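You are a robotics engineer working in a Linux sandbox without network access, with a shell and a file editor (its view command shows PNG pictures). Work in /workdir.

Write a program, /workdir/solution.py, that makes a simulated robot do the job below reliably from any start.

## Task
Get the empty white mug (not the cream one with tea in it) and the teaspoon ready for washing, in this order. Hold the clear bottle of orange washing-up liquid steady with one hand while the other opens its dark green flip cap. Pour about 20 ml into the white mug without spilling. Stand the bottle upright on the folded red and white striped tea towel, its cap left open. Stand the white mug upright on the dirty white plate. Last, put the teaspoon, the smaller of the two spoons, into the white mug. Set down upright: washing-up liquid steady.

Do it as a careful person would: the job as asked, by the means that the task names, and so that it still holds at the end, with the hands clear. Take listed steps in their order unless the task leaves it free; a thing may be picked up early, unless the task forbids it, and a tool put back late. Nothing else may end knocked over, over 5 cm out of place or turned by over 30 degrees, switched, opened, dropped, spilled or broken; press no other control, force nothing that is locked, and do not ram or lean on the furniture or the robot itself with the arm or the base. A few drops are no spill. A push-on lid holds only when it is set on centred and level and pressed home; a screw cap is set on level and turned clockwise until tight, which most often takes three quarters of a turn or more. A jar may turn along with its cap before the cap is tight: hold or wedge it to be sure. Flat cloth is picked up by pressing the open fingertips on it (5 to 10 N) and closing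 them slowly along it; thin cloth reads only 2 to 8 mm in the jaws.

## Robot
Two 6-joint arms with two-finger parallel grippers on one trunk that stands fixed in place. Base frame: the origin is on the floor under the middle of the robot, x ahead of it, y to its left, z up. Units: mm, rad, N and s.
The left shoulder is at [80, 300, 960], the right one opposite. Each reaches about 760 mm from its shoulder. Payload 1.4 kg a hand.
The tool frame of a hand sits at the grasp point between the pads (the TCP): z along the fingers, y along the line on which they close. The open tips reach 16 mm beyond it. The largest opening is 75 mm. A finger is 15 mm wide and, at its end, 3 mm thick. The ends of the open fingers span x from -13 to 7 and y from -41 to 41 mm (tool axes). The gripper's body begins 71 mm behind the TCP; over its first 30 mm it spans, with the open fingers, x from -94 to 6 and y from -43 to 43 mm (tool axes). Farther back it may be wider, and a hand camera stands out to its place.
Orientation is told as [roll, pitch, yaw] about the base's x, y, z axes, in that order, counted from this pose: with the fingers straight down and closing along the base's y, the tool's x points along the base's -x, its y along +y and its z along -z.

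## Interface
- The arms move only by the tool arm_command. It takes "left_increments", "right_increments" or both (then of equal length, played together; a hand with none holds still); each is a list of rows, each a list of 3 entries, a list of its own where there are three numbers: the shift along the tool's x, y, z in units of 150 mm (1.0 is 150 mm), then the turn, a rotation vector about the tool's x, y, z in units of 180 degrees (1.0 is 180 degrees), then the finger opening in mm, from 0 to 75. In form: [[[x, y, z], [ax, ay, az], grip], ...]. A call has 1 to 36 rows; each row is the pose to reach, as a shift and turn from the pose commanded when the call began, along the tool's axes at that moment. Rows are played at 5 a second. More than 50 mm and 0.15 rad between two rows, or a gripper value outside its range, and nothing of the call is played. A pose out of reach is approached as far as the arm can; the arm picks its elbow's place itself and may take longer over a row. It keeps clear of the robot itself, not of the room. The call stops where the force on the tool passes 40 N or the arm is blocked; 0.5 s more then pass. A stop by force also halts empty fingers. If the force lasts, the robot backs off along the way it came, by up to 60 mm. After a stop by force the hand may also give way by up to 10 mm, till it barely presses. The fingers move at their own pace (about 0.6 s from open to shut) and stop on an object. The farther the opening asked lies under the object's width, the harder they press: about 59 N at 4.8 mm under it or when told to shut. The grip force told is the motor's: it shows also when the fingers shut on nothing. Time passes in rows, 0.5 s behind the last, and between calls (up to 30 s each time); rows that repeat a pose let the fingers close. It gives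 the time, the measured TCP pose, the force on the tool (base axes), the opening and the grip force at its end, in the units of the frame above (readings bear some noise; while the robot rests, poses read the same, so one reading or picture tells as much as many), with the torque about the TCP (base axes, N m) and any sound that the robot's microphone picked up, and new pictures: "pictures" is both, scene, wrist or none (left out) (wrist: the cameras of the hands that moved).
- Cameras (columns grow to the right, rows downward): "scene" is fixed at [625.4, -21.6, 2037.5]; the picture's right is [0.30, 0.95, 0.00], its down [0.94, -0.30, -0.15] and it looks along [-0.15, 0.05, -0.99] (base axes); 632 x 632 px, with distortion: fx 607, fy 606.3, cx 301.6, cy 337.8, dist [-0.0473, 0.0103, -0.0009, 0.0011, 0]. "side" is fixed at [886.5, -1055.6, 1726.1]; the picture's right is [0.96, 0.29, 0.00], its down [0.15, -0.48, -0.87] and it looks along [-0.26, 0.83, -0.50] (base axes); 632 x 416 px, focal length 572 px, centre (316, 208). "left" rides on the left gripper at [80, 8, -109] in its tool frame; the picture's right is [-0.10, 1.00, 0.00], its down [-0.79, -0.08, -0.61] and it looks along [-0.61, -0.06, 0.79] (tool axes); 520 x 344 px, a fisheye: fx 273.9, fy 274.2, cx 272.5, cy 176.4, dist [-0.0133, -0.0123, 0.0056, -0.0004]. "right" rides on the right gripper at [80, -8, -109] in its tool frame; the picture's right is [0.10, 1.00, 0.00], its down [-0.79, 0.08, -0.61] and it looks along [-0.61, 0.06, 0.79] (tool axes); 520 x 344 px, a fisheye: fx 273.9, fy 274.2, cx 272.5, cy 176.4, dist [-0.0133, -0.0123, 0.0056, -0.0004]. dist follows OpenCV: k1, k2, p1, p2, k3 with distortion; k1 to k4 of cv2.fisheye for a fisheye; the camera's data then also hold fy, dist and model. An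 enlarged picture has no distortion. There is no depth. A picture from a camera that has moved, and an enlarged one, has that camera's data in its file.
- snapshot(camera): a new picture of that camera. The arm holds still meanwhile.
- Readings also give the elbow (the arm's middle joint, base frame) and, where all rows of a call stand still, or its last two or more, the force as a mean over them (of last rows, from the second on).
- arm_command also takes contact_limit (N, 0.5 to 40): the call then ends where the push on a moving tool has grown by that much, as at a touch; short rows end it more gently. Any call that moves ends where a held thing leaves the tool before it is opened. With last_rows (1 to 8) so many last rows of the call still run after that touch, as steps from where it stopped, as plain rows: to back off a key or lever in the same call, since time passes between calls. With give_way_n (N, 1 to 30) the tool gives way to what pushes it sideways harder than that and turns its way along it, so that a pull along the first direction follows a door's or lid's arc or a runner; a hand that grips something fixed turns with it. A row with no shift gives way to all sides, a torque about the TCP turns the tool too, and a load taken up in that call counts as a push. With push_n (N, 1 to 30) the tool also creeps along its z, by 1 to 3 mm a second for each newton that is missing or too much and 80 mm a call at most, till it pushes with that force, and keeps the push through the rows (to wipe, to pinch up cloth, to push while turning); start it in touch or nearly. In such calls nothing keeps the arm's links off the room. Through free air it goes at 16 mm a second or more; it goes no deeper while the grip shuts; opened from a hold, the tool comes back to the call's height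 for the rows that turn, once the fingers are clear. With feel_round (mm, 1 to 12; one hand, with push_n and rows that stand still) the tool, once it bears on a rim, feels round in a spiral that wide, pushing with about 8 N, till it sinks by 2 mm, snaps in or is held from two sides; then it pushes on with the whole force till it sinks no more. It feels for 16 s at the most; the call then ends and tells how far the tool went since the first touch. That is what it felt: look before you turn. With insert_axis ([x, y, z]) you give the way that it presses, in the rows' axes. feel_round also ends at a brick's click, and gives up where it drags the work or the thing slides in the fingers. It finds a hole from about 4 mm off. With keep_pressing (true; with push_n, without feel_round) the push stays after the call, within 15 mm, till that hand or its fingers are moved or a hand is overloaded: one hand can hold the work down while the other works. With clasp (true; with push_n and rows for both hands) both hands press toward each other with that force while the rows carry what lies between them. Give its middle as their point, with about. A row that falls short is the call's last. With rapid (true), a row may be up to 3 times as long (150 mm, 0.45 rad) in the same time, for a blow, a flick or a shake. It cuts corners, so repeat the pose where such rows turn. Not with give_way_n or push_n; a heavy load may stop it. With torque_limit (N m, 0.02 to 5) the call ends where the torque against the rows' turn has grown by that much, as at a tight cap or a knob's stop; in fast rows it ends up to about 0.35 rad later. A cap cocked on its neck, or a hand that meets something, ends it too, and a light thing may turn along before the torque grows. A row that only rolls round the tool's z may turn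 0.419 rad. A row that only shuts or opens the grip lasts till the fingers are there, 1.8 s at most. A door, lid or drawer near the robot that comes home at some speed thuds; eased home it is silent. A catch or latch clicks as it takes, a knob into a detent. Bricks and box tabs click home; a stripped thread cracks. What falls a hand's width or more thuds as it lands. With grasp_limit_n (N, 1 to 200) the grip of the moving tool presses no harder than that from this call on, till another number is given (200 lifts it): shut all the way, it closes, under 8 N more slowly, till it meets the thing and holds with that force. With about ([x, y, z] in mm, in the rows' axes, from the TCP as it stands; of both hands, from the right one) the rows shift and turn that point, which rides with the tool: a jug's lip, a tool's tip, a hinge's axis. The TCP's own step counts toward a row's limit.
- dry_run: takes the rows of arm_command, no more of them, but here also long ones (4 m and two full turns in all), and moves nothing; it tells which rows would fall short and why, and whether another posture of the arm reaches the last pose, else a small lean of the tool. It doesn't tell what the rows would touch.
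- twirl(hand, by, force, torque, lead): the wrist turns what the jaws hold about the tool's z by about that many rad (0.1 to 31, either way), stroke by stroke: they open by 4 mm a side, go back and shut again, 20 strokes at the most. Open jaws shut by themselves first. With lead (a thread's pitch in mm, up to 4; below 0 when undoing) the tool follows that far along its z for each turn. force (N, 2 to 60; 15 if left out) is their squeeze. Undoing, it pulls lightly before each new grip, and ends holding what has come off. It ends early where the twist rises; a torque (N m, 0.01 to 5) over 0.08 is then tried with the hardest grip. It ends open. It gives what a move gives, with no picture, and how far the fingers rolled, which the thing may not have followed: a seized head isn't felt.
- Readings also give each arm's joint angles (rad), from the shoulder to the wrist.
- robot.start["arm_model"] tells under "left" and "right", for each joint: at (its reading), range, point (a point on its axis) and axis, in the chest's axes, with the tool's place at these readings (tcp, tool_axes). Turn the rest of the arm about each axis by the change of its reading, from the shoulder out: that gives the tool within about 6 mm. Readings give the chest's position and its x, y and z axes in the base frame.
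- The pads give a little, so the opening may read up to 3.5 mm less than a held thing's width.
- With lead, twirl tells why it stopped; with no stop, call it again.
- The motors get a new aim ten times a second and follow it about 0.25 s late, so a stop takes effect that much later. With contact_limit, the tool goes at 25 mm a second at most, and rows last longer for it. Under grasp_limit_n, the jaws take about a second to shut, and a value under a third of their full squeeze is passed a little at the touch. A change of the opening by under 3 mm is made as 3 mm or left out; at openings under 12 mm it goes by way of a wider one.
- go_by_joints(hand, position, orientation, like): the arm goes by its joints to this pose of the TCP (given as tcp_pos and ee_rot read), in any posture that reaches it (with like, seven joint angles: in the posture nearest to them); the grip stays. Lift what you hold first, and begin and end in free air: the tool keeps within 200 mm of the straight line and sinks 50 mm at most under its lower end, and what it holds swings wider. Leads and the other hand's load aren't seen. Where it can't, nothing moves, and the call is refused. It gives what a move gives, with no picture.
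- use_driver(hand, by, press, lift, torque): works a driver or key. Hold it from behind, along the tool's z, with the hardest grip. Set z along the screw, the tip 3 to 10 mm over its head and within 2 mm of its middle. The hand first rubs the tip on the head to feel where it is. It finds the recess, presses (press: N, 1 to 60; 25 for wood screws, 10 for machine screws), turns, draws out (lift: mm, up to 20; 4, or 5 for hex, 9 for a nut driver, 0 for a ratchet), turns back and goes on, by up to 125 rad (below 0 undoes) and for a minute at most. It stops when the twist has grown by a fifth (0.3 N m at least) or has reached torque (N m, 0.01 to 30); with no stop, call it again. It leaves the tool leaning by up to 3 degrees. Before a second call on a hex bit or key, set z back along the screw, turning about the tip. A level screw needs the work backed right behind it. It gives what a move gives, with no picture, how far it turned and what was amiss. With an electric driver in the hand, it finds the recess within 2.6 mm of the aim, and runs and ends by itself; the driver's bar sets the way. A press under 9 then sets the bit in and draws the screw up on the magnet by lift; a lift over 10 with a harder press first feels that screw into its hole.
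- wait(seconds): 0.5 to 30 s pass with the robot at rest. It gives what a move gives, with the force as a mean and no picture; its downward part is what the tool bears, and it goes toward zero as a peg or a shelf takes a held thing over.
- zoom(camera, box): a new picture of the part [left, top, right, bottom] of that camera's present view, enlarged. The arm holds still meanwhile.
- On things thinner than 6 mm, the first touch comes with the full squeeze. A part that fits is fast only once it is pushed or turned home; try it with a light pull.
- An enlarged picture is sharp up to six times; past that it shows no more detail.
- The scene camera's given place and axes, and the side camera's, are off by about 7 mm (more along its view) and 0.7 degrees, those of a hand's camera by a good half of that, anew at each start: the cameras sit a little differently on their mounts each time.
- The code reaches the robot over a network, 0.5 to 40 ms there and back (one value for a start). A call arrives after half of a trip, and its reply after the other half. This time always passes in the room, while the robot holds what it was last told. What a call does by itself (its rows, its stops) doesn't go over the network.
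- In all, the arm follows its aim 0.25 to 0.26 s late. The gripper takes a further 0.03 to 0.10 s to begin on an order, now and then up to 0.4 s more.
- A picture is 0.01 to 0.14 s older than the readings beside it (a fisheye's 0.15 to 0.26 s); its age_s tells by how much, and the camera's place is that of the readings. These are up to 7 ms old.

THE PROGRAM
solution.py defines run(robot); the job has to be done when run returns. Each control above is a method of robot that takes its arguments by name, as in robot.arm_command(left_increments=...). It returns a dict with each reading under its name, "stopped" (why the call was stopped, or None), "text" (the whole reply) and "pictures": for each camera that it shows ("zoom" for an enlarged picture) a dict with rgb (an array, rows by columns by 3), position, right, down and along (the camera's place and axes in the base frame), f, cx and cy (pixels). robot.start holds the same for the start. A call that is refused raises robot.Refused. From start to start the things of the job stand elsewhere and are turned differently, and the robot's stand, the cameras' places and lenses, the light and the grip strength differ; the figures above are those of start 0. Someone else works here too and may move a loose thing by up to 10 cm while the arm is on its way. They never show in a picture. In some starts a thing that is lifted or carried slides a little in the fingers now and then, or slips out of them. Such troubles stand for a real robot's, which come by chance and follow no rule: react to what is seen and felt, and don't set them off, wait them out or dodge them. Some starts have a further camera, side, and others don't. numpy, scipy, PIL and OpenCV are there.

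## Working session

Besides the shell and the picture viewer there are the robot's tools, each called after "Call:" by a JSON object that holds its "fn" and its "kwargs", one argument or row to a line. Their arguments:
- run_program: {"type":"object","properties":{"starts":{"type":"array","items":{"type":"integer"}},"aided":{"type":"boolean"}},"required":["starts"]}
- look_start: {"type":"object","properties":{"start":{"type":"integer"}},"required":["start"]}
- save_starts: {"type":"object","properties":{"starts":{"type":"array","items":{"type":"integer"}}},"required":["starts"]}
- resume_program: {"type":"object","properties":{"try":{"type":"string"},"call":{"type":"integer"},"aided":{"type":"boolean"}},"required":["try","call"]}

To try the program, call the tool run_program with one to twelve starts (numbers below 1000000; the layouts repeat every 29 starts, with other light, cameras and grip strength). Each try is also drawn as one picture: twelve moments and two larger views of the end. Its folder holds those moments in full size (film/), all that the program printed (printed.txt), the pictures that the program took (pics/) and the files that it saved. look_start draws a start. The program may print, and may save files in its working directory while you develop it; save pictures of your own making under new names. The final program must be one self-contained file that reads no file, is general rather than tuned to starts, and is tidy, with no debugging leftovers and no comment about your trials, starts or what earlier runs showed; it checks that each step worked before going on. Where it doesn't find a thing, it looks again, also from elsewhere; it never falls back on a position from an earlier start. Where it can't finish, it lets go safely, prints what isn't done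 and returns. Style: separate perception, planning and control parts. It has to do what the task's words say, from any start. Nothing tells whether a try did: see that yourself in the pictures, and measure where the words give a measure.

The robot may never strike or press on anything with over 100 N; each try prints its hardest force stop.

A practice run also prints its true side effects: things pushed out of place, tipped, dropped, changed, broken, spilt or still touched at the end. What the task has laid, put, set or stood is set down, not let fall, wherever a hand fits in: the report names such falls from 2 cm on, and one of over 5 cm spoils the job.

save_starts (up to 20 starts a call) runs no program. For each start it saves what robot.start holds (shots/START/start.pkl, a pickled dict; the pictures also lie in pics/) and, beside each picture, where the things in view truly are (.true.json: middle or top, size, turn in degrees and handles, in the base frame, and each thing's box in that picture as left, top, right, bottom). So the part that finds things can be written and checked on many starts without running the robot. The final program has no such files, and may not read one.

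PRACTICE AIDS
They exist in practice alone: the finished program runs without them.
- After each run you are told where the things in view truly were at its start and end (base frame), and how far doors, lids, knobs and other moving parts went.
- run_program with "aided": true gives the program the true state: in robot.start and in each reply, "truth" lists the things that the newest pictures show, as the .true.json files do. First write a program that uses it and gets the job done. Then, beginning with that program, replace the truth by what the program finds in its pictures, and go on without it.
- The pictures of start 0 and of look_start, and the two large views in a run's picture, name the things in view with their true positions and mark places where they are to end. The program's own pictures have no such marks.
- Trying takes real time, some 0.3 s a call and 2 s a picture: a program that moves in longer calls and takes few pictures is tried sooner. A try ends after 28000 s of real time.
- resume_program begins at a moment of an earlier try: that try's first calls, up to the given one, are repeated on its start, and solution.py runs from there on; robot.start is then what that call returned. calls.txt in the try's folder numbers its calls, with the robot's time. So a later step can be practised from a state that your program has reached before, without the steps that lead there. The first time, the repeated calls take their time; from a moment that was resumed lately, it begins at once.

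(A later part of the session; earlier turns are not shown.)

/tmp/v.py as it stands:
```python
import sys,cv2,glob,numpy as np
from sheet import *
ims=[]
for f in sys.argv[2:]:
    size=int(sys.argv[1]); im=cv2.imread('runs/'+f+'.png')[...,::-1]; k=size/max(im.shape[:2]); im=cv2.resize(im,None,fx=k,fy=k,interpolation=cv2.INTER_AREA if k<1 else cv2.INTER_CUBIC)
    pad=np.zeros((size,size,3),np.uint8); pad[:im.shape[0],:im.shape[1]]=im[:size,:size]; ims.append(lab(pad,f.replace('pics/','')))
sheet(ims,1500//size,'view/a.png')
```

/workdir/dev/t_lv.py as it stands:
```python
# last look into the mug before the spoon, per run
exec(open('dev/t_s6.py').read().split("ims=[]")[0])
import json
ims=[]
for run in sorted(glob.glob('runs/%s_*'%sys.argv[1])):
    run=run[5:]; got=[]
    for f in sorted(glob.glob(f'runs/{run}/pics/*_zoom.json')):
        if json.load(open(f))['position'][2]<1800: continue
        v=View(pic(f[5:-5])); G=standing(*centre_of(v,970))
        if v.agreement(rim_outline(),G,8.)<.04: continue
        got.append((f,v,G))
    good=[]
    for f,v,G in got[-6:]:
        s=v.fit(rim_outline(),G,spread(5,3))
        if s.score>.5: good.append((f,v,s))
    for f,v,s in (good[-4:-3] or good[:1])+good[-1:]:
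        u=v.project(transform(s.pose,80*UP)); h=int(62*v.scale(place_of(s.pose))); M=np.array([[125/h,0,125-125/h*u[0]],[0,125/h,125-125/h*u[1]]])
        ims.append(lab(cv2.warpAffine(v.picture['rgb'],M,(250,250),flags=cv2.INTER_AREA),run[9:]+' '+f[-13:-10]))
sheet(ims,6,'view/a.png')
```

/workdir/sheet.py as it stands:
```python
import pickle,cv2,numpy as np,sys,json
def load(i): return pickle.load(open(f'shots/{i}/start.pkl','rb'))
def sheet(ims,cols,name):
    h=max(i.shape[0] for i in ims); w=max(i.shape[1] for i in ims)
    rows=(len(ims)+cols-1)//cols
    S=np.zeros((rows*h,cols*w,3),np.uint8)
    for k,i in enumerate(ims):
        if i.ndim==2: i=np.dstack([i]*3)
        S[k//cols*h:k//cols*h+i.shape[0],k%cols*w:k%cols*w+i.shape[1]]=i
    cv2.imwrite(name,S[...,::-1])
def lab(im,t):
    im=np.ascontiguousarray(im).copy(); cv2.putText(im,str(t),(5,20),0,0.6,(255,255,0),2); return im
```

View /workdir/view/a.png

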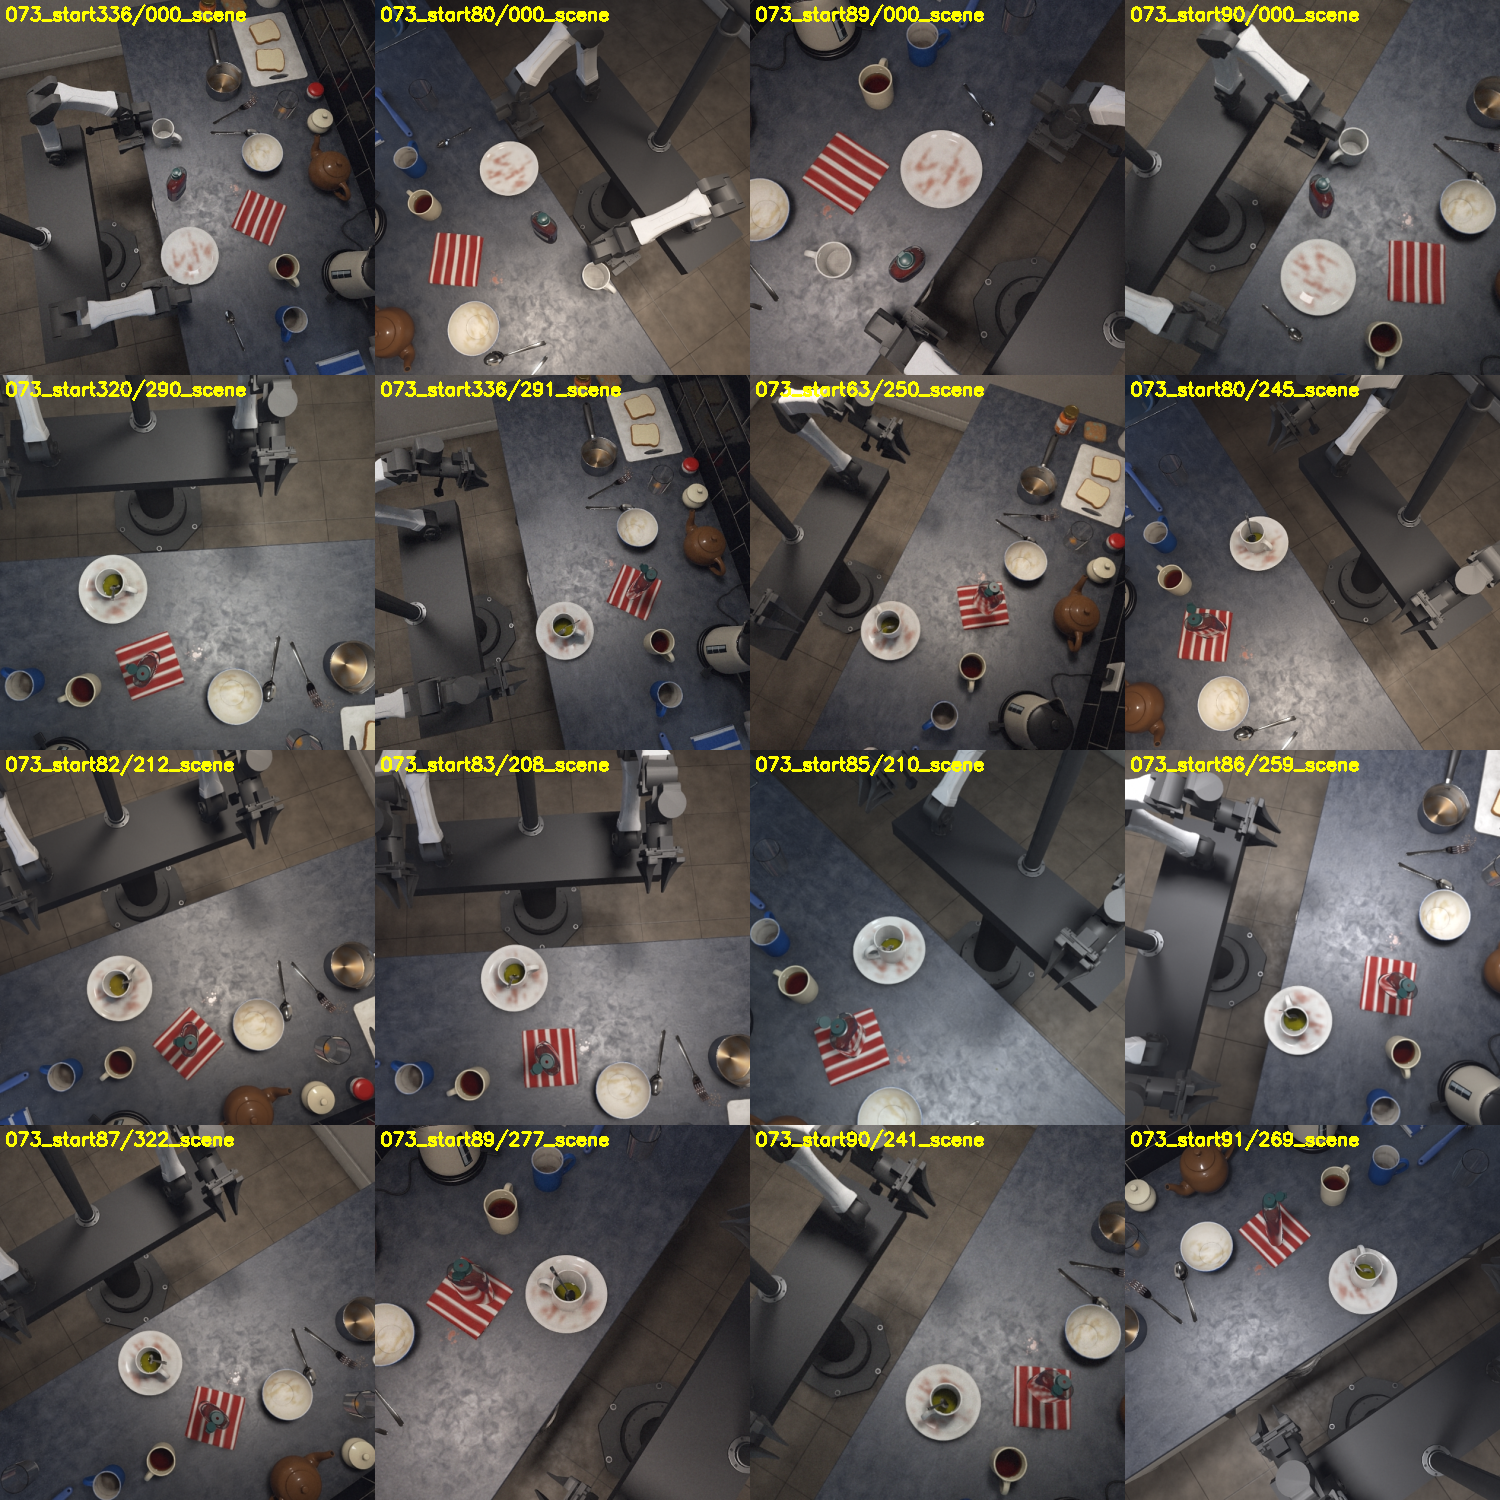

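Call:
{"fn": "run_program", "kwargs": {
  "starts": [4124,7257,11028,15089,20310,26111,31912,40613,52214,63815,75416,87018]
}}

```text
start 4124: the program ran to its end; ended at 467 s after 362 calls; force stops 0; side effects: none; picture: runs/074_start4124/film.png
truly, at the start (base frame, mm): washing-up liquid bottle middle [481.0, 16.0, 1007.0], turned -10.0 degrees; flip lid middle [481.0, 15.0, 1118.0], turned to -0.0 degrees (shut 0.0, open 150.0); mug middle [514.0, 175.0, 947.0], turned 33.0 degrees; folded tea towel middle [749.0, -61.0, 908.0], turned 126.0 degrees; side plate middle [468.0, -175.0, 910.0], turned 6.0 degrees; teaspoon middle [492.0, -377.0, 907.0], turned -160.0 degrees; cutlery drawer middle [559.0, 100.0, 754.0], slid to 0.0 (shut 0.0, open 400.0); food cupboard door middle [374.0, -401.0, 503.0], turned to 0.0 degrees (shut 0.0, open 100.0); tumbler middle [550.0, -620.0, 946.0], turned -90.0 degrees; mug middle [690.0, -420.0, 947.0], turned -125.0 degrees; mug middle [730.0, -260.0, 947.0], turned -70.0 degrees; utensil drawer middle [558.0, 100.0, 600.0], slid to 0.0 (shut 0.0, open 400.0); spoon middle [705.0, 285.0, 909.0], turned -16.0 degrees; fork middle [725.0, 375.0, 911.0], turned 18.0 degrees
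truly, at the end (base frame, mm): washing-up liquid bottle middle [746.0, -58.0, 1023.0], turned 15.0 degrees; flip lid middle [738.0, -31.0, 1135.0], turned to 150.0 degrees (shut 0.0, open 150.0); mug middle [489.0, -167.0, 954.0], turned 23.0 degrees; folded tea towel middle [753.0, -60.0, 908.0], turned 126.0 degrees; side plate middle [468.0, -175.0, 910.0], turned 6.0 degrees; teaspoon middle [489.0, -179.0, 975.0], turned -155.0 degrees
truly, parts that move: flip lid turns from 0 (shut) to 150 (open) degrees: -0 at the start, -0 to 150 on the way, 150 at the end; cutlery drawer slides from 0 (shut) to 400 (open) mm: 0 at the start, 0 to 0 on the way, 0 at the end; food cupboard door turns from 0 (shut) to 100 (open) degrees: 0 at the start, 0 to 0 on the way, 0 at the end; utensil drawer slides from 0 (shut) to 400 (open) mm: 0 at the start, 0 to 0 on the way, 0 at the end; kettle lid turns from 0 (shut) to 82 (open) degrees: -0 at the start, -0 to -0 on the way, -0 at the end; kettle switch turns from 0 (shut) to 14 (open) degrees: 0 at the start, 0 to 0 on the way, 0 at the end
Looking again, as the bottle has slipped.

start 7257: the program ran to its end; ended at 389 s after 297 calls; force stops 0; side effects: none; picture: runs/074_start7257/film.png
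truly, at the start (base frame, mm): washing-up liquid bottle middle [470.0, 174.0, 1007.0], turned -61.0 degrees; flip lid middle [469.0, 173.0, 1118.0], turned to -0.0 degrees (shut 0.0, open 150.0); mug middle [437.0, 323.0, 947.0], turned 106.0 degrees; folded tea towel middle [780.0, 116.0, 908.0], turned 69.0 degrees; side plate middle [530.0, -20.0, 910.0], turned -90.0 degrees; teaspoon middle [497.0, -281.0, 907.0], turned -3.0 degrees; cutlery drawer middle [609.0, 250.0, 754.0], slid to 0.0 (shut 0.0, open 400.0); tumbler middle [600.0, -470.0, 946.0], turned -90.0 degrees; food cupboard door middle [424.0, -251.0, 503.0], turned to 0.0 degrees (shut 0.0, open 100.0); utensil drawer middle [608.0, 250.0, 600.0], slid to 0.0 (shut 0.0, open 400.0); mug middle [740.0, -270.0, 947.0], turned -125.0 degrees
truly, at the end (base frame, mm): washing-up liquid bottle middle [773.0, 117.0, 1023.0], turned 169.0 degrees; flip lid middle [768.0, 89.0, 1135.0], turned to 150.0 degrees (shut 0.0, open 150.0); mug middle [520.0, -2.0, 954.0], turned 105.0 degrees; folded tea towel middle [781.0, 116.0, 908.0], turned 69.0 degrees; side plate middle [530.0, -20.0, 910.0], turned -90.0 degrees; teaspoon middle [523.0, -41.0, 978.0], turned 56.0 degrees; tumbler middle [600.0, -470.0, 946.0], turned -90.0 degrees
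truly, parts that move: flip lid turns from 0 (shut) to 150 (open) degrees: -0 at the start, -0 to 150 on the way, 150 at the end; cutlery drawer slides from 0 (shut) to 400 (open) mm: 0 at the start, 0 to 0 on the way, 0 at the end; food cupboard door turns from 0 (shut) to 100 (open) degrees: 0 at the start, 0 to 0 on the way, 0 at the end; utensil drawer slides from 0 (shut) to 400 (open) mm: 0 at the start, 0 to 0 on the way, 0 at the end; kettle lid turns from 0 (shut) to 82 (open) degrees: -0 at the start, -0 to -0 on the way, -0 at the end; kettle switch turns from 0 (shut) to 14 (open) degrees: 0 at the start, 0 to 0 on the way, 0 at the end
Looking again, as the right hand does not see the spoon where it was.

start 11028: the program ran to its end; ended at 340 s after 268 calls; force stops 0; side effects: none; picture: runs/074_start11028/film.png
truly, at the start (base frame, mm): washing-up liquid bottle middle [440.0, 146.0, 1007.0], turned -30.0 degrees; flip lid middle [439.0, 145.0, 1118.0], turned to -0.0 degrees (shut 0.0, open 150.0); mug middle [463.0, 447.0, 947.0], turned 102.0 degrees; folded tea towel middle [683.0, 62.0, 908.0], turned -134.0 degrees; side plate middle [446.0, -65.0, 910.0], turned -178.0 degrees; teaspoon middle [501.0, -285.0, 907.0], turned 23.0 degrees; cutlery drawer middle [559.0, 200.0, 754.0], slid to 0.0 (shut 0.0, open 400.0); tumbler middle [550.0, -520.0, 946.0], turned -90.0 degrees; food cupboard door middle [374.0, -301.0, 503.0], turned to 0.0 degrees (shut 0.0, open 100.0); mug middle [690.0, -320.0, 947.0], turned -125.0 degrees; utensil drawer middle [558.0, 200.0, 600.0], slid to 0.0 (shut 0.0, open 400.0); spoon middle [705.0, 385.0, 909.0], turned -16.0 degrees; mug middle [730.0, -160.0, 947.0], turned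 -70.0 degrees
truly, at the end (base frame, mm): washing-up liquid bottle middle [675.0, 60.0, 1023.0], turned 8.0 degrees; flip lid middle [671.0, 88.0, 1135.0], turned to 149.5 degrees (shut 0.0, open 150.0); mug middle [437.0, -47.0, 954.0], turned 99.0 degrees; folded tea towel middle [684.0, 62.0, 908.0], turned -134.0 degrees; side plate middle [446.0, -65.0, 910.0], turned -178.0 degrees; teaspoon middle [456.0, -42.0, 980.0], turned -105.0 degrees; tumbler middle [550.0, -520.0, 946.0], turned -90.0 degrees; mug middle [690.0, -320.0, 947.0], turned -125.0 degrees
truly, parts that move: flip lid turns from 0 (shut) to 150 (open) degrees: -0 at the start, -0 to 149.5 on the way, 149.5 at the end; cutlery drawer slides from 0 (shut) to 400 (open) mm: 0 at the start, 0 to 0 on the way, 0 at the end; food cupboard door turns from 0 (shut) to 100 (open) degrees: 0 at the start, 0 to 0 on the way, 0 at the end; utensil drawer slides from 0 (shut) to 400 (open) mm: 0 at the start, 0 to 0 on the way, 0 at the end; kettle lid turns from 0 (shut) to 82 (open) degrees: -0 at the start, -0 to -0 on the way, -0 at the end; kettle switch turns from 0 (shut) to 14 (open) degrees: 0 at the start, 0 to 0 on the way, 0 at the end
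Looking again, as the spoon has slipped.

start 15089: the program ran to its end; ended at 405 s after 312 calls; force stops 0; side effects: none; picture: runs/074_start15089/film.png
truly, at the start (base frame, mm): washing-up liquid bottle middle [500.0, 98.0, 1007.0], turned 26.0 degrees; flip lid middle [501.0, 97.0, 1118.0], turned to -0.0 degrees (shut 0.0, open 150.0); mug middle [531.0, 391.0, 947.0], turned 112.0 degrees; folded tea towel middle [770.0, 70.0, 908.0], turned -90.0 degrees; side plate middle [580.0, -70.0, 910.0], turned -90.0 degrees; teaspoon middle [502.0, -249.0, 907.0], turned 150.0 degrees; cutlery drawer middle [659.0, 200.0, 754.0], slid to 0.0 (shut 0.0, open 400.0); tumbler middle [650.0, -520.0, 946.0], turned -90.0 degrees; food cupboard door middle [474.0, -301.0, 503.0], turned to 0.0 degrees (shut 0.0, open 100.0); utensil drawer middle [658.0, 200.0, 600.0], slid to 0.0 (shut 0.0, open 400.0); mug middle [790.0, -320.0, 947.0], turned -125.0 degrees; spoon middle [805.0, 385.0, 909.0], turned -16.0 degrees
truly, at the end (base frame, mm): washing-up liquid bottle middle [768.0, 71.0, 1023.0], turned 158.0 degrees; flip lid middle [757.0, 45.0, 1135.0], turned to 150.0 degrees (shut 0.0, open 150.0); mug middle [601.0, -136.0, 954.0], turned 87.0 degrees; folded tea towel middle [773.0, 69.0, 908.0], turned -90.0 degrees; side plate middle [600.0, -157.0, 910.0], turned -94.0 degrees; teaspoon middle [622.0, -154.0, 977.0], turned -176.0 degrees
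truly, parts that move: flip lid turns from 0 (shut) to 150 (open) degrees: -0 at the start, -0 to 150 on the way, 150 at the end; cutlery drawer slides from 0 (shut) to 400 (open) mm: 0 at the start, 0 to 0 on the way, 0 at the end; food cupboard door turns from 0 (shut) to 100 (open) degrees: 0 at the start, 0 to 0 on the way, 0 at the end; utensil drawer slides from 0 (shut) to 400 (open) mm: 0 at the start, 0 to 0 on the way, 0 at the end; kettle switch turns from 0 (shut) to 14 (open) degrees: 0 at the start, 0 to 0 on the way, 0 at the end; kettle lid turns from 0 (shut) to 82 (open) degrees: -0 at the start, -0 to -0 on the way, -0 at the end
Looking again, as the right hand does not see the bottle where it was.

start 20310: the program ran to its end; ended at 299 s after 234 calls; force stops 0; side effects: none; picture: runs/074_start20310/film.png
truly, at the start (base frame, mm): washing-up liquid bottle middle [471.0, 130.0, 1007.0], turned -16.0 degrees; flip lid middle [471.0, 129.0, 1118.0], turned to -0.0 degrees (shut 0.0, open 150.0); mug middle [444.0, 273.0, 947.0], turned -169.0 degrees; folded tea towel middle [748.0, 14.0, 908.0], turned 171.0 degrees; side plate middle [491.0, -114.0, 910.0], turned -68.0 degrees; teaspoon middle [509.0, -305.0, 907.0], turned 161.0 degrees; food cupboard door middle [424.0, -351.0, 503.0], turned to 0.0 degrees (shut 0.0, open 100.0); tumbler middle [600.0, -570.0, 946.0], turned -90.0 degrees; cutlery drawer middle [609.0, 150.0, 754.0], slid to 0.0 (shut 0.0, open 400.0); mug middle [740.0, -370.0, 947.0], turned -125.0 degrees
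truly, at the end (base frame, mm): washing-up liquid bottle middle [733.0, 7.0, 1023.0], turned 24.0 degrees; flip lid middle [722.0, 33.0, 1135.0], turned to 149.2 degrees (shut 0.0, open 150.0); mug middle [466.0, -108.0, 954.0], turned -170.0 degrees; folded tea towel middle [750.0, 15.0, 908.0], turned 171.0 degrees; side plate middle [491.0, -114.0, 910.0], turned -68.0 degrees; teaspoon middle [499.0, -107.0, 974.0], turned -179.0 degrees
truly, parts that move: flip lid turns from 0 (shut) to 150 (open) degrees: -0 at the start, -0 to 149.2 on the way, 149.2 at the end; food cupboard door turns from 0 (shut) to 100 (open) degrees: 0 at the start, 0 to 0 on the way, 0 at the end; cutlery drawer slides from 0 (shut) to 400 (open) mm: 0 at the start, 0 to 0 on the way, 0 at the end; utensil drawer slides from 0 (shut) to 400 (open) mm: 0 at the start, 0 to 0 on the way, 0 at the end; kettle lid turns from 0 (shut) to 82 (open) degrees: -0 at the start, -0 to -0 on the way, -0 at the end; kettle switch turns from 0 (shut) to 14 (open) degrees: 0 at the start, 0 to 0 on the way, 0 at the end

start 26111: the program ran to its end; ended at 466 s after 344 calls; force stops 0; side effects: none; picture: runs/074_start26111/film.png
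truly, at the start (base frame, mm): washing-up liquid bottle middle [483.0, 64.0, 1007.0], turned 35.0 degrees; flip lid middle [484.0, 63.0, 1118.0], turned to -0.0 degrees (shut 0.0, open 150.0); mug middle [545.0, 234.0, 947.0], turned 25.0 degrees; folded tea towel middle [770.0, -30.0, 908.0], turned -90.0 degrees; side plate middle [580.0, -170.0, 910.0], turned -90.0 degrees; teaspoon middle [637.0, -349.0, 907.0], turned -158.0 degrees; food cupboard door middle [474.0, -401.0, 503.0], turned to 0.0 degrees (shut 0.0, open 100.0); tumbler middle [650.0, -620.0, 946.0], turned -90.0 degrees; mug middle [790.0, -420.0, 947.0], turned -125.0 degrees; cutlery drawer middle [659.0, 100.0, 754.0], slid to 0.0 (shut 0.0, open 400.0); mug middle [830.0, -260.0, 947.0], turned -70.0 degrees
truly, at the end (base frame, mm): washing-up liquid bottle middle [750.0, -38.0, 1023.0], turned 24.0 degrees; flip lid middle [739.0, -13.0, 1137.0], turned to 143.4 degrees (shut 0.0, open 150.0); mug middle [590.0, -158.0, 954.0], turned 38.0 degrees; folded tea towel middle [772.0, -29.0, 908.0], turned -90.0 degrees; side plate middle [580.0, -170.0, 910.0], turned -90.0 degrees; teaspoon middle [599.0, -169.0, 978.0], turned -175.0 degrees
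truly, parts that move: flip lid turns from 0 (shut) to 150 (open) degrees: -0 at the start, -0 to 143.4 on the way, 143.4 at the end; food cupboard door turns from 0 (shut) to 100 (open) degrees: 0 at the start, 0 to 0 on the way, 0 at the end; cutlery drawer slides from 0 (shut) to 400 (open) mm: 0 at the start, 0 to 0 on the way, 0 at the end; kettle lid turns from 0 (shut) to 82 (open) degrees: -0 at the start, -0 to -0 on the way, -0 at the end; kettle switch turns from 0 (shut) to 14 (open) degrees: 0 at the start, 0 to 0 on the way, 0 at the end; utensil drawer slides from 0 (shut) to 400 (open) mm: 0 at the start, 0 to 0 on the way, 0 at the end
Looking again, as the right hand does not see the spoon where it was.
Looking again, as the spoon has slipped.

start 31912: the program ran to its end; ended at 583 s after 432 calls; force stops 0; side effects: none; picture: runs/074_start31912/film.png
truly, at the start (base frame, mm): washing-up liquid bottle middle [494.0, 99.0, 1007.0], turned 15.0 degrees; flip lid middle [494.0, 98.0, 1118.0], turned to -0.0 degrees (shut 0.0, open 150.0); mug middle [622.0, 328.0, 947.0], turned -149.0 degrees; folded tea towel middle [770.0, -30.0, 908.0], turned -90.0 degrees; side plate middle [580.0, -170.0, 910.0], turned -90.0 degrees; teaspoon middle [618.0, -335.0, 907.0], turned 165.0 degrees; cutlery drawer middle [659.0, 100.0, 754.0], slid to 0.0 (shut 0.0, open 400.0); food cupboard door middle [474.0, -401.0, 503.0], turned to 0.0 degrees (shut 0.0, open 100.0); tumbler middle [650.0, -620.0, 946.0], turned -90.0 degrees; mug middle [790.0, -420.0, 947.0], turned -125.0 degrees; mug middle [830.0, -260.0, 947.0], turned -70.0 degrees; utensil drawer middle [658.0, 100.0, 600.0], slid to 0.0 (shut 0.0, open 400.0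); spoon middle [805.0, 285.0, 909.0], turned -16.0 degrees
truly, at the end (base frame, mm): washing-up liquid bottle middle [758.0, -35.0, 1023.0], turned 21.0 degrees; flip lid middle [748.0, -9.0, 1137.0], turned to 142.7 degrees (shut 0.0, open 150.0); mug middle [563.0, -194.0, 954.0], turned -123.0 degrees; folded tea towel middle [772.0, -29.0, 908.0], turned -90.0 degrees; side plate middle [580.0, -170.0, 910.0], turned -90.0 degrees; teaspoon middle [579.0, -152.0, 980.0], turned -103.0 degrees
truly, parts that move: flip lid turns from 0 (shut) to 150 (open) degrees: -0 at the start, -0 to 142.7 on the way, 142.7 at the end; cutlery drawer slides from 0 (shut) to 400 (open) mm: 0 at the start, 0 to 0 on the way, 0 at the end; food cupboard door turns from 0 (shut) to 100 (open) degrees: 0 at the start, 0 to 0 on the way, 0 at the end; utensil drawer slides from 0 (shut) to 400 (open) mm: 0 at the start, 0 to 0 on the way, 0 at the end; kettle lid turns from 0 (shut) to 82 (open) degrees: -0 at the start, -0 to -0 on the way, -0 at the end; kettle switch turns from 0 (shut) to 14 (open) degrees: 0 at the start, 0 to 0 on the way, 0 at the end
Looking again, as the fingers missed the spoon.
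Looking again, as the spoon has slipped.

start 40613: the program ran to its end; ended at 492 s after 361 calls; force stops 0; side effects: none; picture: runs/074_start40613/film.png
truly, at the start (base frame, mm): washing-up liquid bottle middle [472.0, 160.0, 1007.0], turned 71.0 degrees; flip lid middle [473.0, 160.0, 1118.0], turned to -0.0 degrees (shut 0.0, open 150.0); mug middle [577.0, 282.0, 947.0], turned -168.0 degrees; folded tea towel middle [745.0, 8.0, 908.0], turned 165.0 degrees; side plate middle [530.0, -120.0, 910.0], turned -90.0 degrees; teaspoon middle [533.0, -391.0, 907.0], turned 87.0 degrees; cutlery drawer middle [609.0, 150.0, 754.0], slid to 0.0 (shut 0.0, open 400.0); food cupboard door middle [424.0, -351.0, 503.0], turned to 0.0 degrees (shut 0.0, open 100.0); tumbler middle [600.0, -570.0, 946.0], turned -90.0 degrees; utensil drawer middle [608.0, 150.0, 600.0], slid to 0.0 (shut 0.0, open 400.0)
truly, at the end (base frame, mm): washing-up liquid bottle middle [743.0, 15.0, 1023.0], turned 153.0 degrees; flip lid middle [731.0, -10.0, 1137.0], turned to 143.2 degrees (shut 0.0, open 150.0); mug middle [511.0, -109.0, 954.0], turned -170.0 degrees; folded tea towel middle [747.0, 7.0, 908.0], turned 165.0 degrees; side plate middle [530.0, -120.0, 910.0], turned -90.0 degrees; teaspoon middle [542.0, -112.0, 973.0], turned 169.0 degrees
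truly, parts that move: flip lid turns from 0 (shut) to 150 (open) degrees: -0 at the start, -0 to 143.2 on the way, 143.2 at the end; cutlery drawer slides from 0 (shut) to 400 (open) mm: 0 at the start, 0 to 0 on the way, 0 at the end; food cupboard door turns from 0 (shut) to 100 (open) degrees: 0 at the start, 0 to 0 on the way, 0 at the end; utensil drawer slides from 0 (shut) to 400 (open) mm: 0 at the start, 0 to 0 on the way, 0 at the end; kettle lid turns from 0 (shut) to 82 (open) degrees: -0 at the start, -0 to -0 on the way, -0 at the end; kettle switch turns from 0 (shut) to 14 (open) degrees: 0 at the start, 0 to 0 on the way, 0 at the end
Looking again, as the fingers missed the spoon.
Looking again, as the spoon has slipped.

start 52214: the program ran to its end; ended at 300 s after 226 calls; force stops 0; side effects: none; picture: runs/074_start52214/film.png
truly, at the start (base frame, mm): washing-up liquid bottle middle [520.0, -44.0, 1007.0], turned -134.0 degrees; flip lid middle [519.0, -43.0, 1118.0], turned to -0.0 degrees (shut 0.0, open 150.0); mug middle [485.0, 294.0, 947.0], turned -163.0 degrees; folded tea towel middle [777.0, -106.0, 908.0], turned -33.0 degrees; side plate middle [530.0, -220.0, 910.0], turned -90.0 degrees; teaspoon middle [467.0, -366.0, 907.0], turned 173.0 degrees; cutlery drawer middle [609.0, 50.0, 754.0], slid to 0.0 (shut 0.0, open 400.0); food cupboard door middle [424.0, -451.0, 503.0], turned to 0.0 degrees (shut 0.0, open 100.0)
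truly, at the end (base frame, mm): washing-up liquid bottle middle [765.0, -111.0, 1023.0], turned -165.0 degrees; flip lid middle [773.0, -138.0, 1135.0], turned to 150.0 degrees (shut 0.0, open 150.0); mug middle [509.0, -227.0, 954.0], turned -160.0 degrees; folded tea towel middle [779.0, -105.0, 908.0], turned -33.0 degrees; side plate middle [530.0, -220.0, 910.0], turned -90.0 degrees; teaspoon middle [545.0, -223.0, 976.0], turned -179.0 degrees
truly, parts that move: flip lid turns from 0 (shut) to 150 (open) degrees: -0 at the start, -0 to 150 on the way, 150 at the end; cutlery drawer slides from 0 (shut) to 400 (open) mm: 0 at the start, 0 to 0 on the way, 0 at the end; food cupboard door turns from 0 (shut) to 100 (open) degrees: 0 at the start, 0 to 0 on the way, 0 at the end; utensil drawer slides from 0 (shut) to 400 (open) mm: 0 at the start, 0 to 0 on the way, 0 at the end; kettle lid turns from 0 (shut) to 82 (open) degrees: -0 at the start, -0 to -0 on the way, -0 at the end; kettle switch turns from 0 (shut) to 14 (open) degrees: 0 at the start, 0 to 0 on the way, 0 at the end

start 63815: the program ran to its end; ended at 358 s after 279 calls; force stops 0; side effects: none; picture: runs/074_start63815/film.png
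truly, at the start (base frame, mm): washing-up liquid bottle middle [541.0, 88.0, 1007.0], turned -1.0 degrees; flip lid middle [541.0, 87.0, 1118.0], turned to -0.0 degrees (shut 0.0, open 150.0); mug middle [482.0, 236.0, 947.0], turned 34.0 degrees; folded tea towel middle [788.0, 59.0, 908.0], turned -140.0 degrees; side plate middle [530.0, -70.0, 910.0], turned -90.0 degrees; teaspoon middle [559.0, -358.0, 907.0], turned 149.0 degrees; cutlery drawer middle [609.0, 200.0, 754.0], slid to 0.0 (shut 0.0, open 400.0); tumbler middle [600.0, -520.0, 946.0], turned -90.0 degrees; food cupboard door middle [424.0, -301.0, 503.0], turned to 0.0 degrees (shut 0.0, open 100.0); utensil drawer middle [608.0, 200.0, 600.0], slid to 0.0 (shut 0.0, open 400.0); mug middle [740.0, -320.0, 947.0], turned -125.0 degrees
truly, at the end (base frame, mm): washing-up liquid bottle middle [768.0, 55.0, 1023.0], turned -16.0 degrees; flip lid middle [776.0, 82.0, 1136.0], turned to 147.3 degrees (shut 0.0, open 150.0); mug middle [543.0, -61.0, 954.0], turned 35.0 degrees; folded tea towel middle [791.0, 58.0, 908.0], turned -139.0 degrees; side plate middle [530.0, -70.0, 910.0], turned -90.0 degrees; teaspoon middle [548.0, -67.0, 977.0], turned -145.0 degrees; tumbler middle [600.0, -520.0, 946.0], turned -90.0 degrees
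truly, parts that move: flip lid turns from 0 (shut) to 150 (open) degrees: -0 at the start, -0 to 147.3 on the way, 147.3 at the end; cutlery drawer slides from 0 (shut) to 400 (open) mm: 0 at the start, 0 to 0 on the way, 0 at the end; food cupboard door turns from 0 (shut) to 100 (open) degrees: 0 at the start, 0 to 0 on the way, 0 at the end; utensil drawer slides from 0 (shut) to 400 (open) mm: 0 at the start, 0 to 0 on the way, 0 at the end; kettle lid turns from 0 (shut) to 82 (open) degrees: -0 at the start, -0 to -0 on the way, -0 at the end; kettle switch turns from 0 (shut) to 14 (open) degrees: 0 at the start, 0 to 0 on the way, 0 at the end

start 75416: the program ran to its end; ended at 296 s after 213 calls; force stops 0; side effects: none; picture: runs/074_start75416/film.png
truly, at the start (base frame, mm): washing-up liquid bottle middle [453.0, 53.0, 1007.0], turned -107.0 degrees; flip lid middle [452.0, 53.0, 1118.0], turned to -0.0 degrees (shut 0.0, open 150.0); mug middle [495.0, 346.0, 947.0], turned 25.0 degrees; folded tea towel middle [753.0, -2.0, 908.0], turned -33.0 degrees; side plate middle [530.0, -120.0, 910.0], turned -90.0 degrees; teaspoon middle [598.0, -341.0, 907.0], turned 68.0 degrees; cutlery drawer middle [609.0, 150.0, 754.0], slid to 0.0 (shut 0.0, open 400.0); food cupboard door middle [424.0, -351.0, 503.0], turned to 0.0 degrees (shut 0.0, open 100.0); tumbler middle [600.0, -570.0, 946.0], turned -90.0 degrees; utensil drawer middle [608.0, 150.0, 600.0], slid to 0.0 (shut 0.0, open 400.0); mug middle [740.0, -370.0, 947.0], turned -125.0 degrees
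truly, at the end (base frame, mm): washing-up liquid bottle middle [736.0, -3.0, 1023.0], turned -156.0 degrees; flip lid middle [747.0, -29.0, 1135.0], turned to 150.0 degrees (shut 0.0, open 150.0); mug middle [544.0, -100.0, 954.0], turned 27.0 degrees; folded tea towel middle [755.0, -1.0, 908.0], turned -33.0 degrees; side plate middle [530.0, -120.0, 910.0], turned -90.0 degrees; teaspoon middle [549.0, -111.0, 977.0], turned -180.0 degrees
truly, parts that move: flip lid turns from 0 (shut) to 150 (open) degrees: -0 at the start, -0 to 150 on the way, 150 at the end; cutlery drawer slides from 0 (shut) to 400 (open) mm: 0 at the start, 0 to 0 on the way, 0 at the end; food cupboard door turns from 0 (shut) to 100 (open) degrees: 0 at the start, 0 to 0 on the way, 0 at the end; utensil drawer slides from 0 (shut) to 400 (open) mm: 0 at the start, 0 to 0 on the way, 0 at the end; kettle lid turns from 0 (shut) to 82 (open) degrees: -0 at the start, -0 to -0 on the way, -0 at the end; kettle switch turns from 0 (shut) to 14 (open) degrees: 0 at the start, 0 to 0 on the way, 0 at the end

start 87018: the program ran to its end; ended at 280 s after 203 calls; force stops 0; side effects: none; picture: runs/074_start87018/film.png
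truly, at the start (base frame, mm): washing-up liquid bottle middle [528.0, -388.0, 1007.0], turned -11.0 degrees; flip lid middle [528.0, -389.0, 1118.0], turned to -0.0 degrees (shut 0.0, open 150.0); mug middle [689.0, -148.0, 947.0], turned 85.0 degrees; folded tea towel middle [585.0, -614.0, 908.0], turned -51.0 degrees; side plate middle [269.0, -577.0, 910.0], turned 140.0 degrees; teaspoon middle [119.0, -643.0, 907.0], turned -54.0 degrees; cutlery drawer middle [572.0, -360.0, 754.0], slid to 0.0 (shut 0.0, open 400.0); utensil drawer middle [572.0, -359.0, 600.0], slid to 0.0 (shut 0.0, open 400.0)
truly, at the end (base frame, mm): washing-up liquid bottle middle [583.0, -618.0, 1023.0], turned 7.0 degrees; flip lid middle [579.0, -590.0, 1135.0], turned to 150.0 degrees (shut 0.0, open 150.0); mug middle [270.0, -561.0, 954.0], turned 76.0 degrees; folded tea towel middle [586.0, -615.0, 908.0], turned -52.0 degrees; side plate middle [269.0, -577.0, 910.0], turned 140.0 degrees; teaspoon middle [259.0, -603.0, 979.0], turned 67.0 degrees
truly, parts that move: flip lid turns from 0 (shut) to 150 (open) degrees: -0 at the start, -0 to 150 on the way, 150 at the end; cutlery drawer slides from 0 (shut) to 400 (open) mm: 0 at the start, 0 to 0 on the way, 0 at the end; utensil drawer slides from 0 (shut) to 400 (open) mm: 0 at the start, 0 to 0 on the way, 0 at the end; kettle switch turns from 0 (shut) to 14 (open) degrees: 0 at the start, 0 to 0 on the way, 0 at the end; kettle lid turns from 0 (shut) to 82 (open) degrees: -0 at the start, -0 to -0 on the way, -0 at the end; food cupboard door turns from 0 (shut) to 100 (open) degrees: 0 at the start, 0 to 0 on the way, 0 at the end
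```

```bash
cd /workdir && export PYTHONPATH=$PYTHONPATH:.:dev && python3 dev/t_lv.py 074 && cp view/a.png view/b.png; for s in 31912 40613 15089; do echo == $s; ls runs/074_start$s/pics | grep png | sed 's/.png//' | tr '\n' ' ' | cut -c1-1500; echo; done
```

```text
== 31912
000_left 000_right 000_scene 000_side 006_scene 007_zoom 008_zoom 009_zoom 010_zoom 011_zoom 016_left 021_right 027_left 031_left 036_left 064_right 067_zoom 075_zoom 091_zoom 112_scene 123_zoom 134_zoom 158_scene 159_zoom 160_zoom 161_zoom 162_zoom 167_right 170_right 178_right 196_scene 211_scene 212_zoom 213_zoom 214_zoom 215_zoom 216_zoom 221_left 225_left 255_scene 256_zoom 257_zoom 258_zoom 259_zoom 263_right 266_right 281_scene 291_scene 292_zoom 293_zoom 294_zoom 295_zoom 300_right 303_right 319_scene 320_zoom 321_zoom 322_zoom 323_zoom 324_zoom 327_left 332_right 337_right 340_right 360_scene 361_zoom 362_zoom 363_zoom 364_zoom 368_right 371_right 391_scene 392_zoom 393_zoom 394_zoom 395_zoom 396_zoom 397_zoom 398_zoom 399_zoom 403_left 407_right 413_right 416_right 437_scene 438_zoom 439_zoom 440_zoom 441_zoom 445_right 448_right 463_scene 464_zoom 469_scene 470_zoom 471_zoom 472_zoom 

== 40613
000_left 000_right 000_scene 000_side 007_scene 008_zoom 009_zoom 010_zoom 011_zoom 012_zoom 018_left 024_right 031_right 035_right 043_right 076_scene 077_zoom 078_zoom 079_zoom 080_zoom 081_zoom 086_left 090_zoom 094_zoom 125_scene 126_zoom 127_zoom 128_zoom 129_zoom 130_zoom 135_left 138_left 141_left 165_right 169_zoom 173_zoom 189_zoom 205_scene 215_zoom 224_zoom 231_scene 243_scene 244_zoom 245_zoom 246_zoom 247_zoom 248_zoom 252_left 256_left 277_scene 287_scene 288_zoom 289_zoom 290_zoom 291_zoom 295_right 299_right 314_scene 315_zoom 316_zoom 317_zoom 318_zoom 319_zoom 320_zoom 321_zoom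 324_left 330_right 335_right 338_right 355_scene 356_zoom 357_zoom 358_zoom 359_zoom 360_zoom 363_left 367_right 373_right 376_right 389_scene 390_zoom 395_scene 396_zoom 397_zoom 398_zoom 

== 15089
000_left 000_right 000_scene 000_side 007_scene 008_zoom 009_zoom 010_zoom 011_zoom 012_zoom 017_left 022_right 029_left 033_zoom 039_zoom 070_scene 071_zoom 072_zoom 073_zoom 074_zoom 075_zoom 080_left 084_left 087_left 116_right 125_scene 126_zoom 127_zoom 128_zoom 129_zoom 130_zoom 134_left 140_right 146_left 149_left 155_left 161_right 164_zoom 171_zoom 187_zoom 199_scene 209_zoom 218_zoom 226_scene 238_scene 239_zoom 240_zoom 241_zoom 242_zoom 246_left 249_left 275_scene 276_zoom 277_zoom 278_zoom 279_zoom 283_right 286_right 302_scene 312_scene 313_zoom 314_zoom 315_zoom 316_zoom 320_right 323_right 337_scene 338_zoom 343_scene 344_zoom 345_zoom 346_zoom 
```

View /workdir/view/b.png

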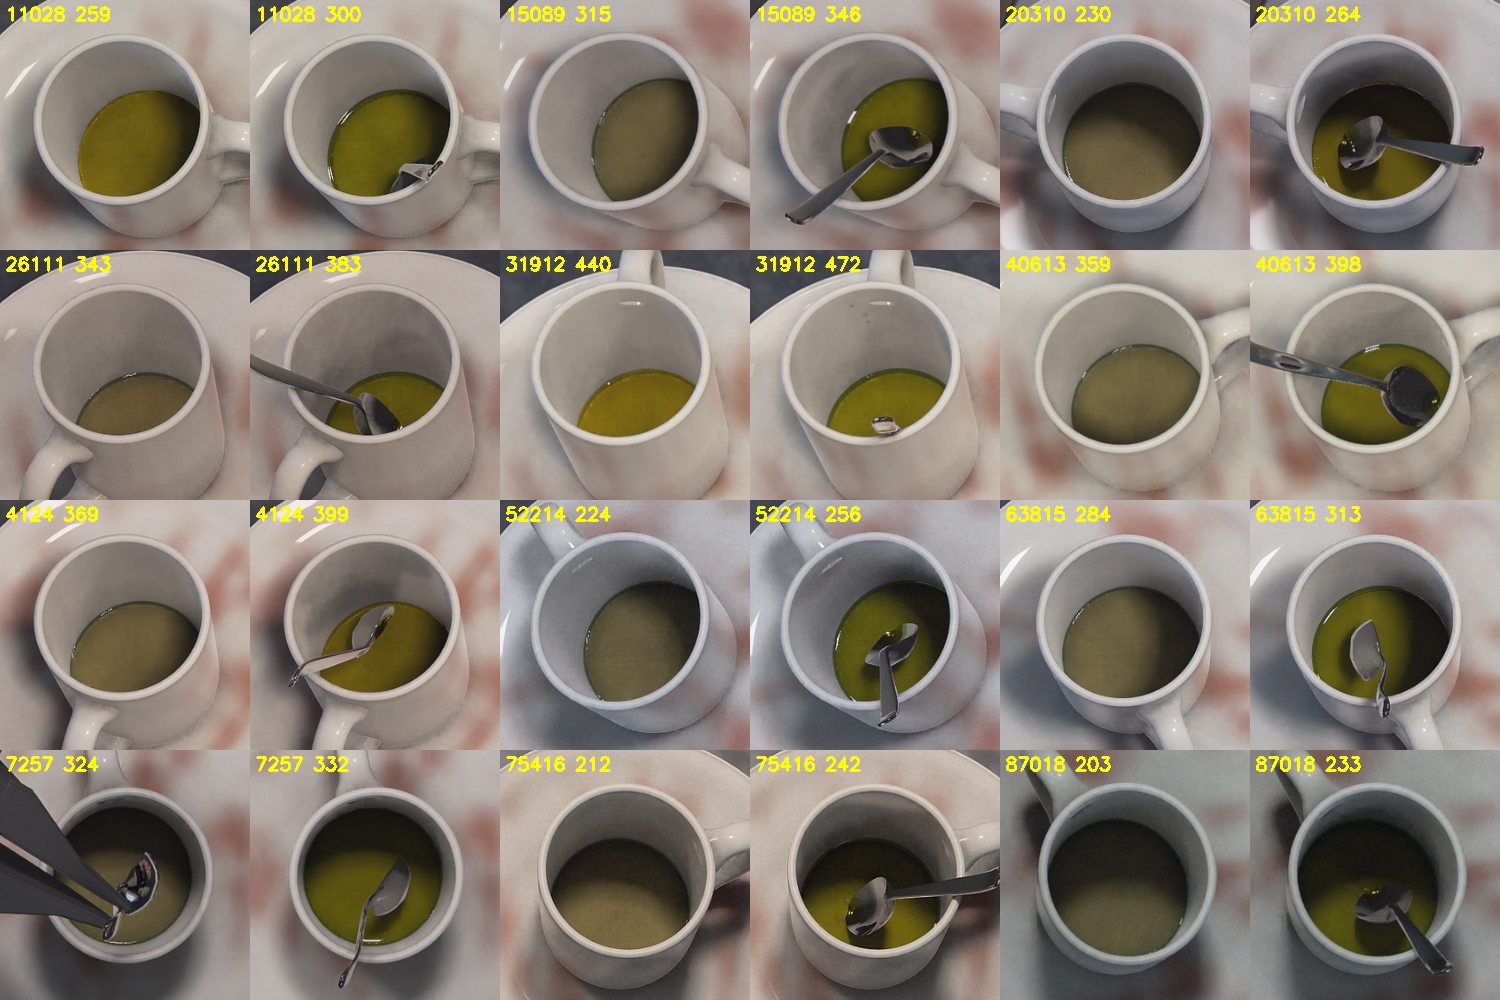

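```bash
cd /workdir && export PYTHONPATH=$PYTHONPATH:.:dev && python3 /tmp/v.py 375 074_start31912/pics/{291_scene,300_right,303_right,319_scene} 074_start40613/pics/{287_scene,295_right,299_right,314_scene} 074_start15089/pics/{070_scene,116_right,125_scene,238_scene} 074_start15089/pics/{275_scene,302_scene,312_scene,343_scene}
```

```text
(no output)
```

View /workdir/view/a.png

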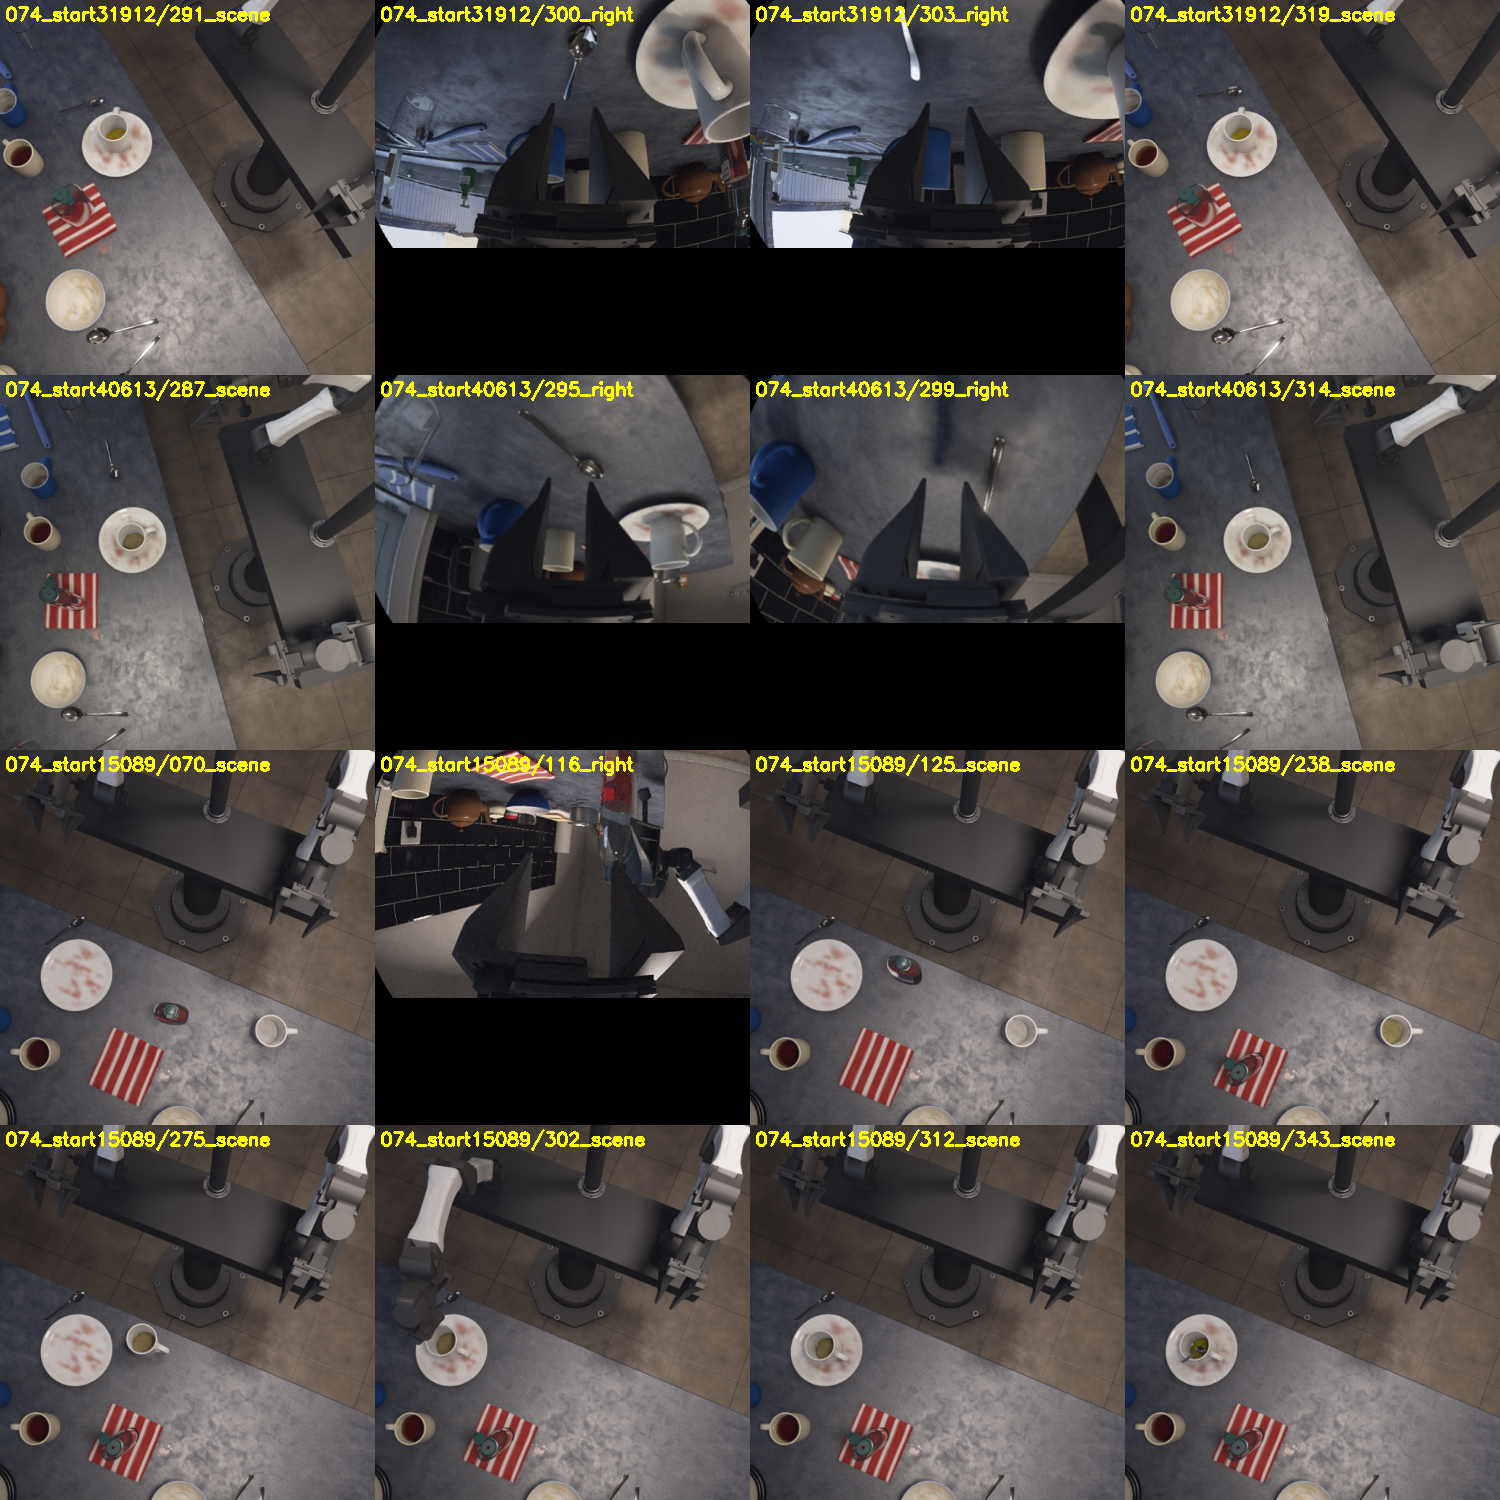

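```bash
cd /workdir && export PYTHONPATH=$PYTHONPATH:.:dev && ls runs/074_start15089/film | head -20 | tr '\n' ' '; sed -n 1,70p runs/074_start15089/calls.txt | cut -c1-70 | awk 'NR%3==0' | tr '\n' ';' | cut -c1-1500; python3 /tmp/v.py 375 074_start15089/pics/{007_scene,017_left,022_right,029_left,033_zoom,039_zoom,070_scene,116_right}
```

```text
00_0s.png 01_23s.png 02_51s.png 03_78s.png 04_100s.png 05_123s.png 06_153s.png 07_191s.png 08_238s.png 09_307s.png 10_360s.png 11_405s.png 3 6.5 s arm_command;6 9.9 s snapshot;9 14.5 s zoom;12 21.6 s arm_command;15 24.9 s arm_command;18 28.7 s snapshot;21 38.7 s arm_command;24 41.9 s snapshot;27 45.3 s zoom;30 52.8 s arm_command;33 55.5 s arm_command;36 57.7 s go_by_joints;39 59.9 s go_by_joints;42 62.4 s go_by_joints;45 64.8 s go_by_joints;48 67.2 s go_by_joints;51 69.3 s go_by_joints;54 71.5 s arm_command;57 78.1 s arm_command;60 82.0 s zoom;63 82.3 s zoom;66 88.7 s wait;69 93.3 s wait;
```

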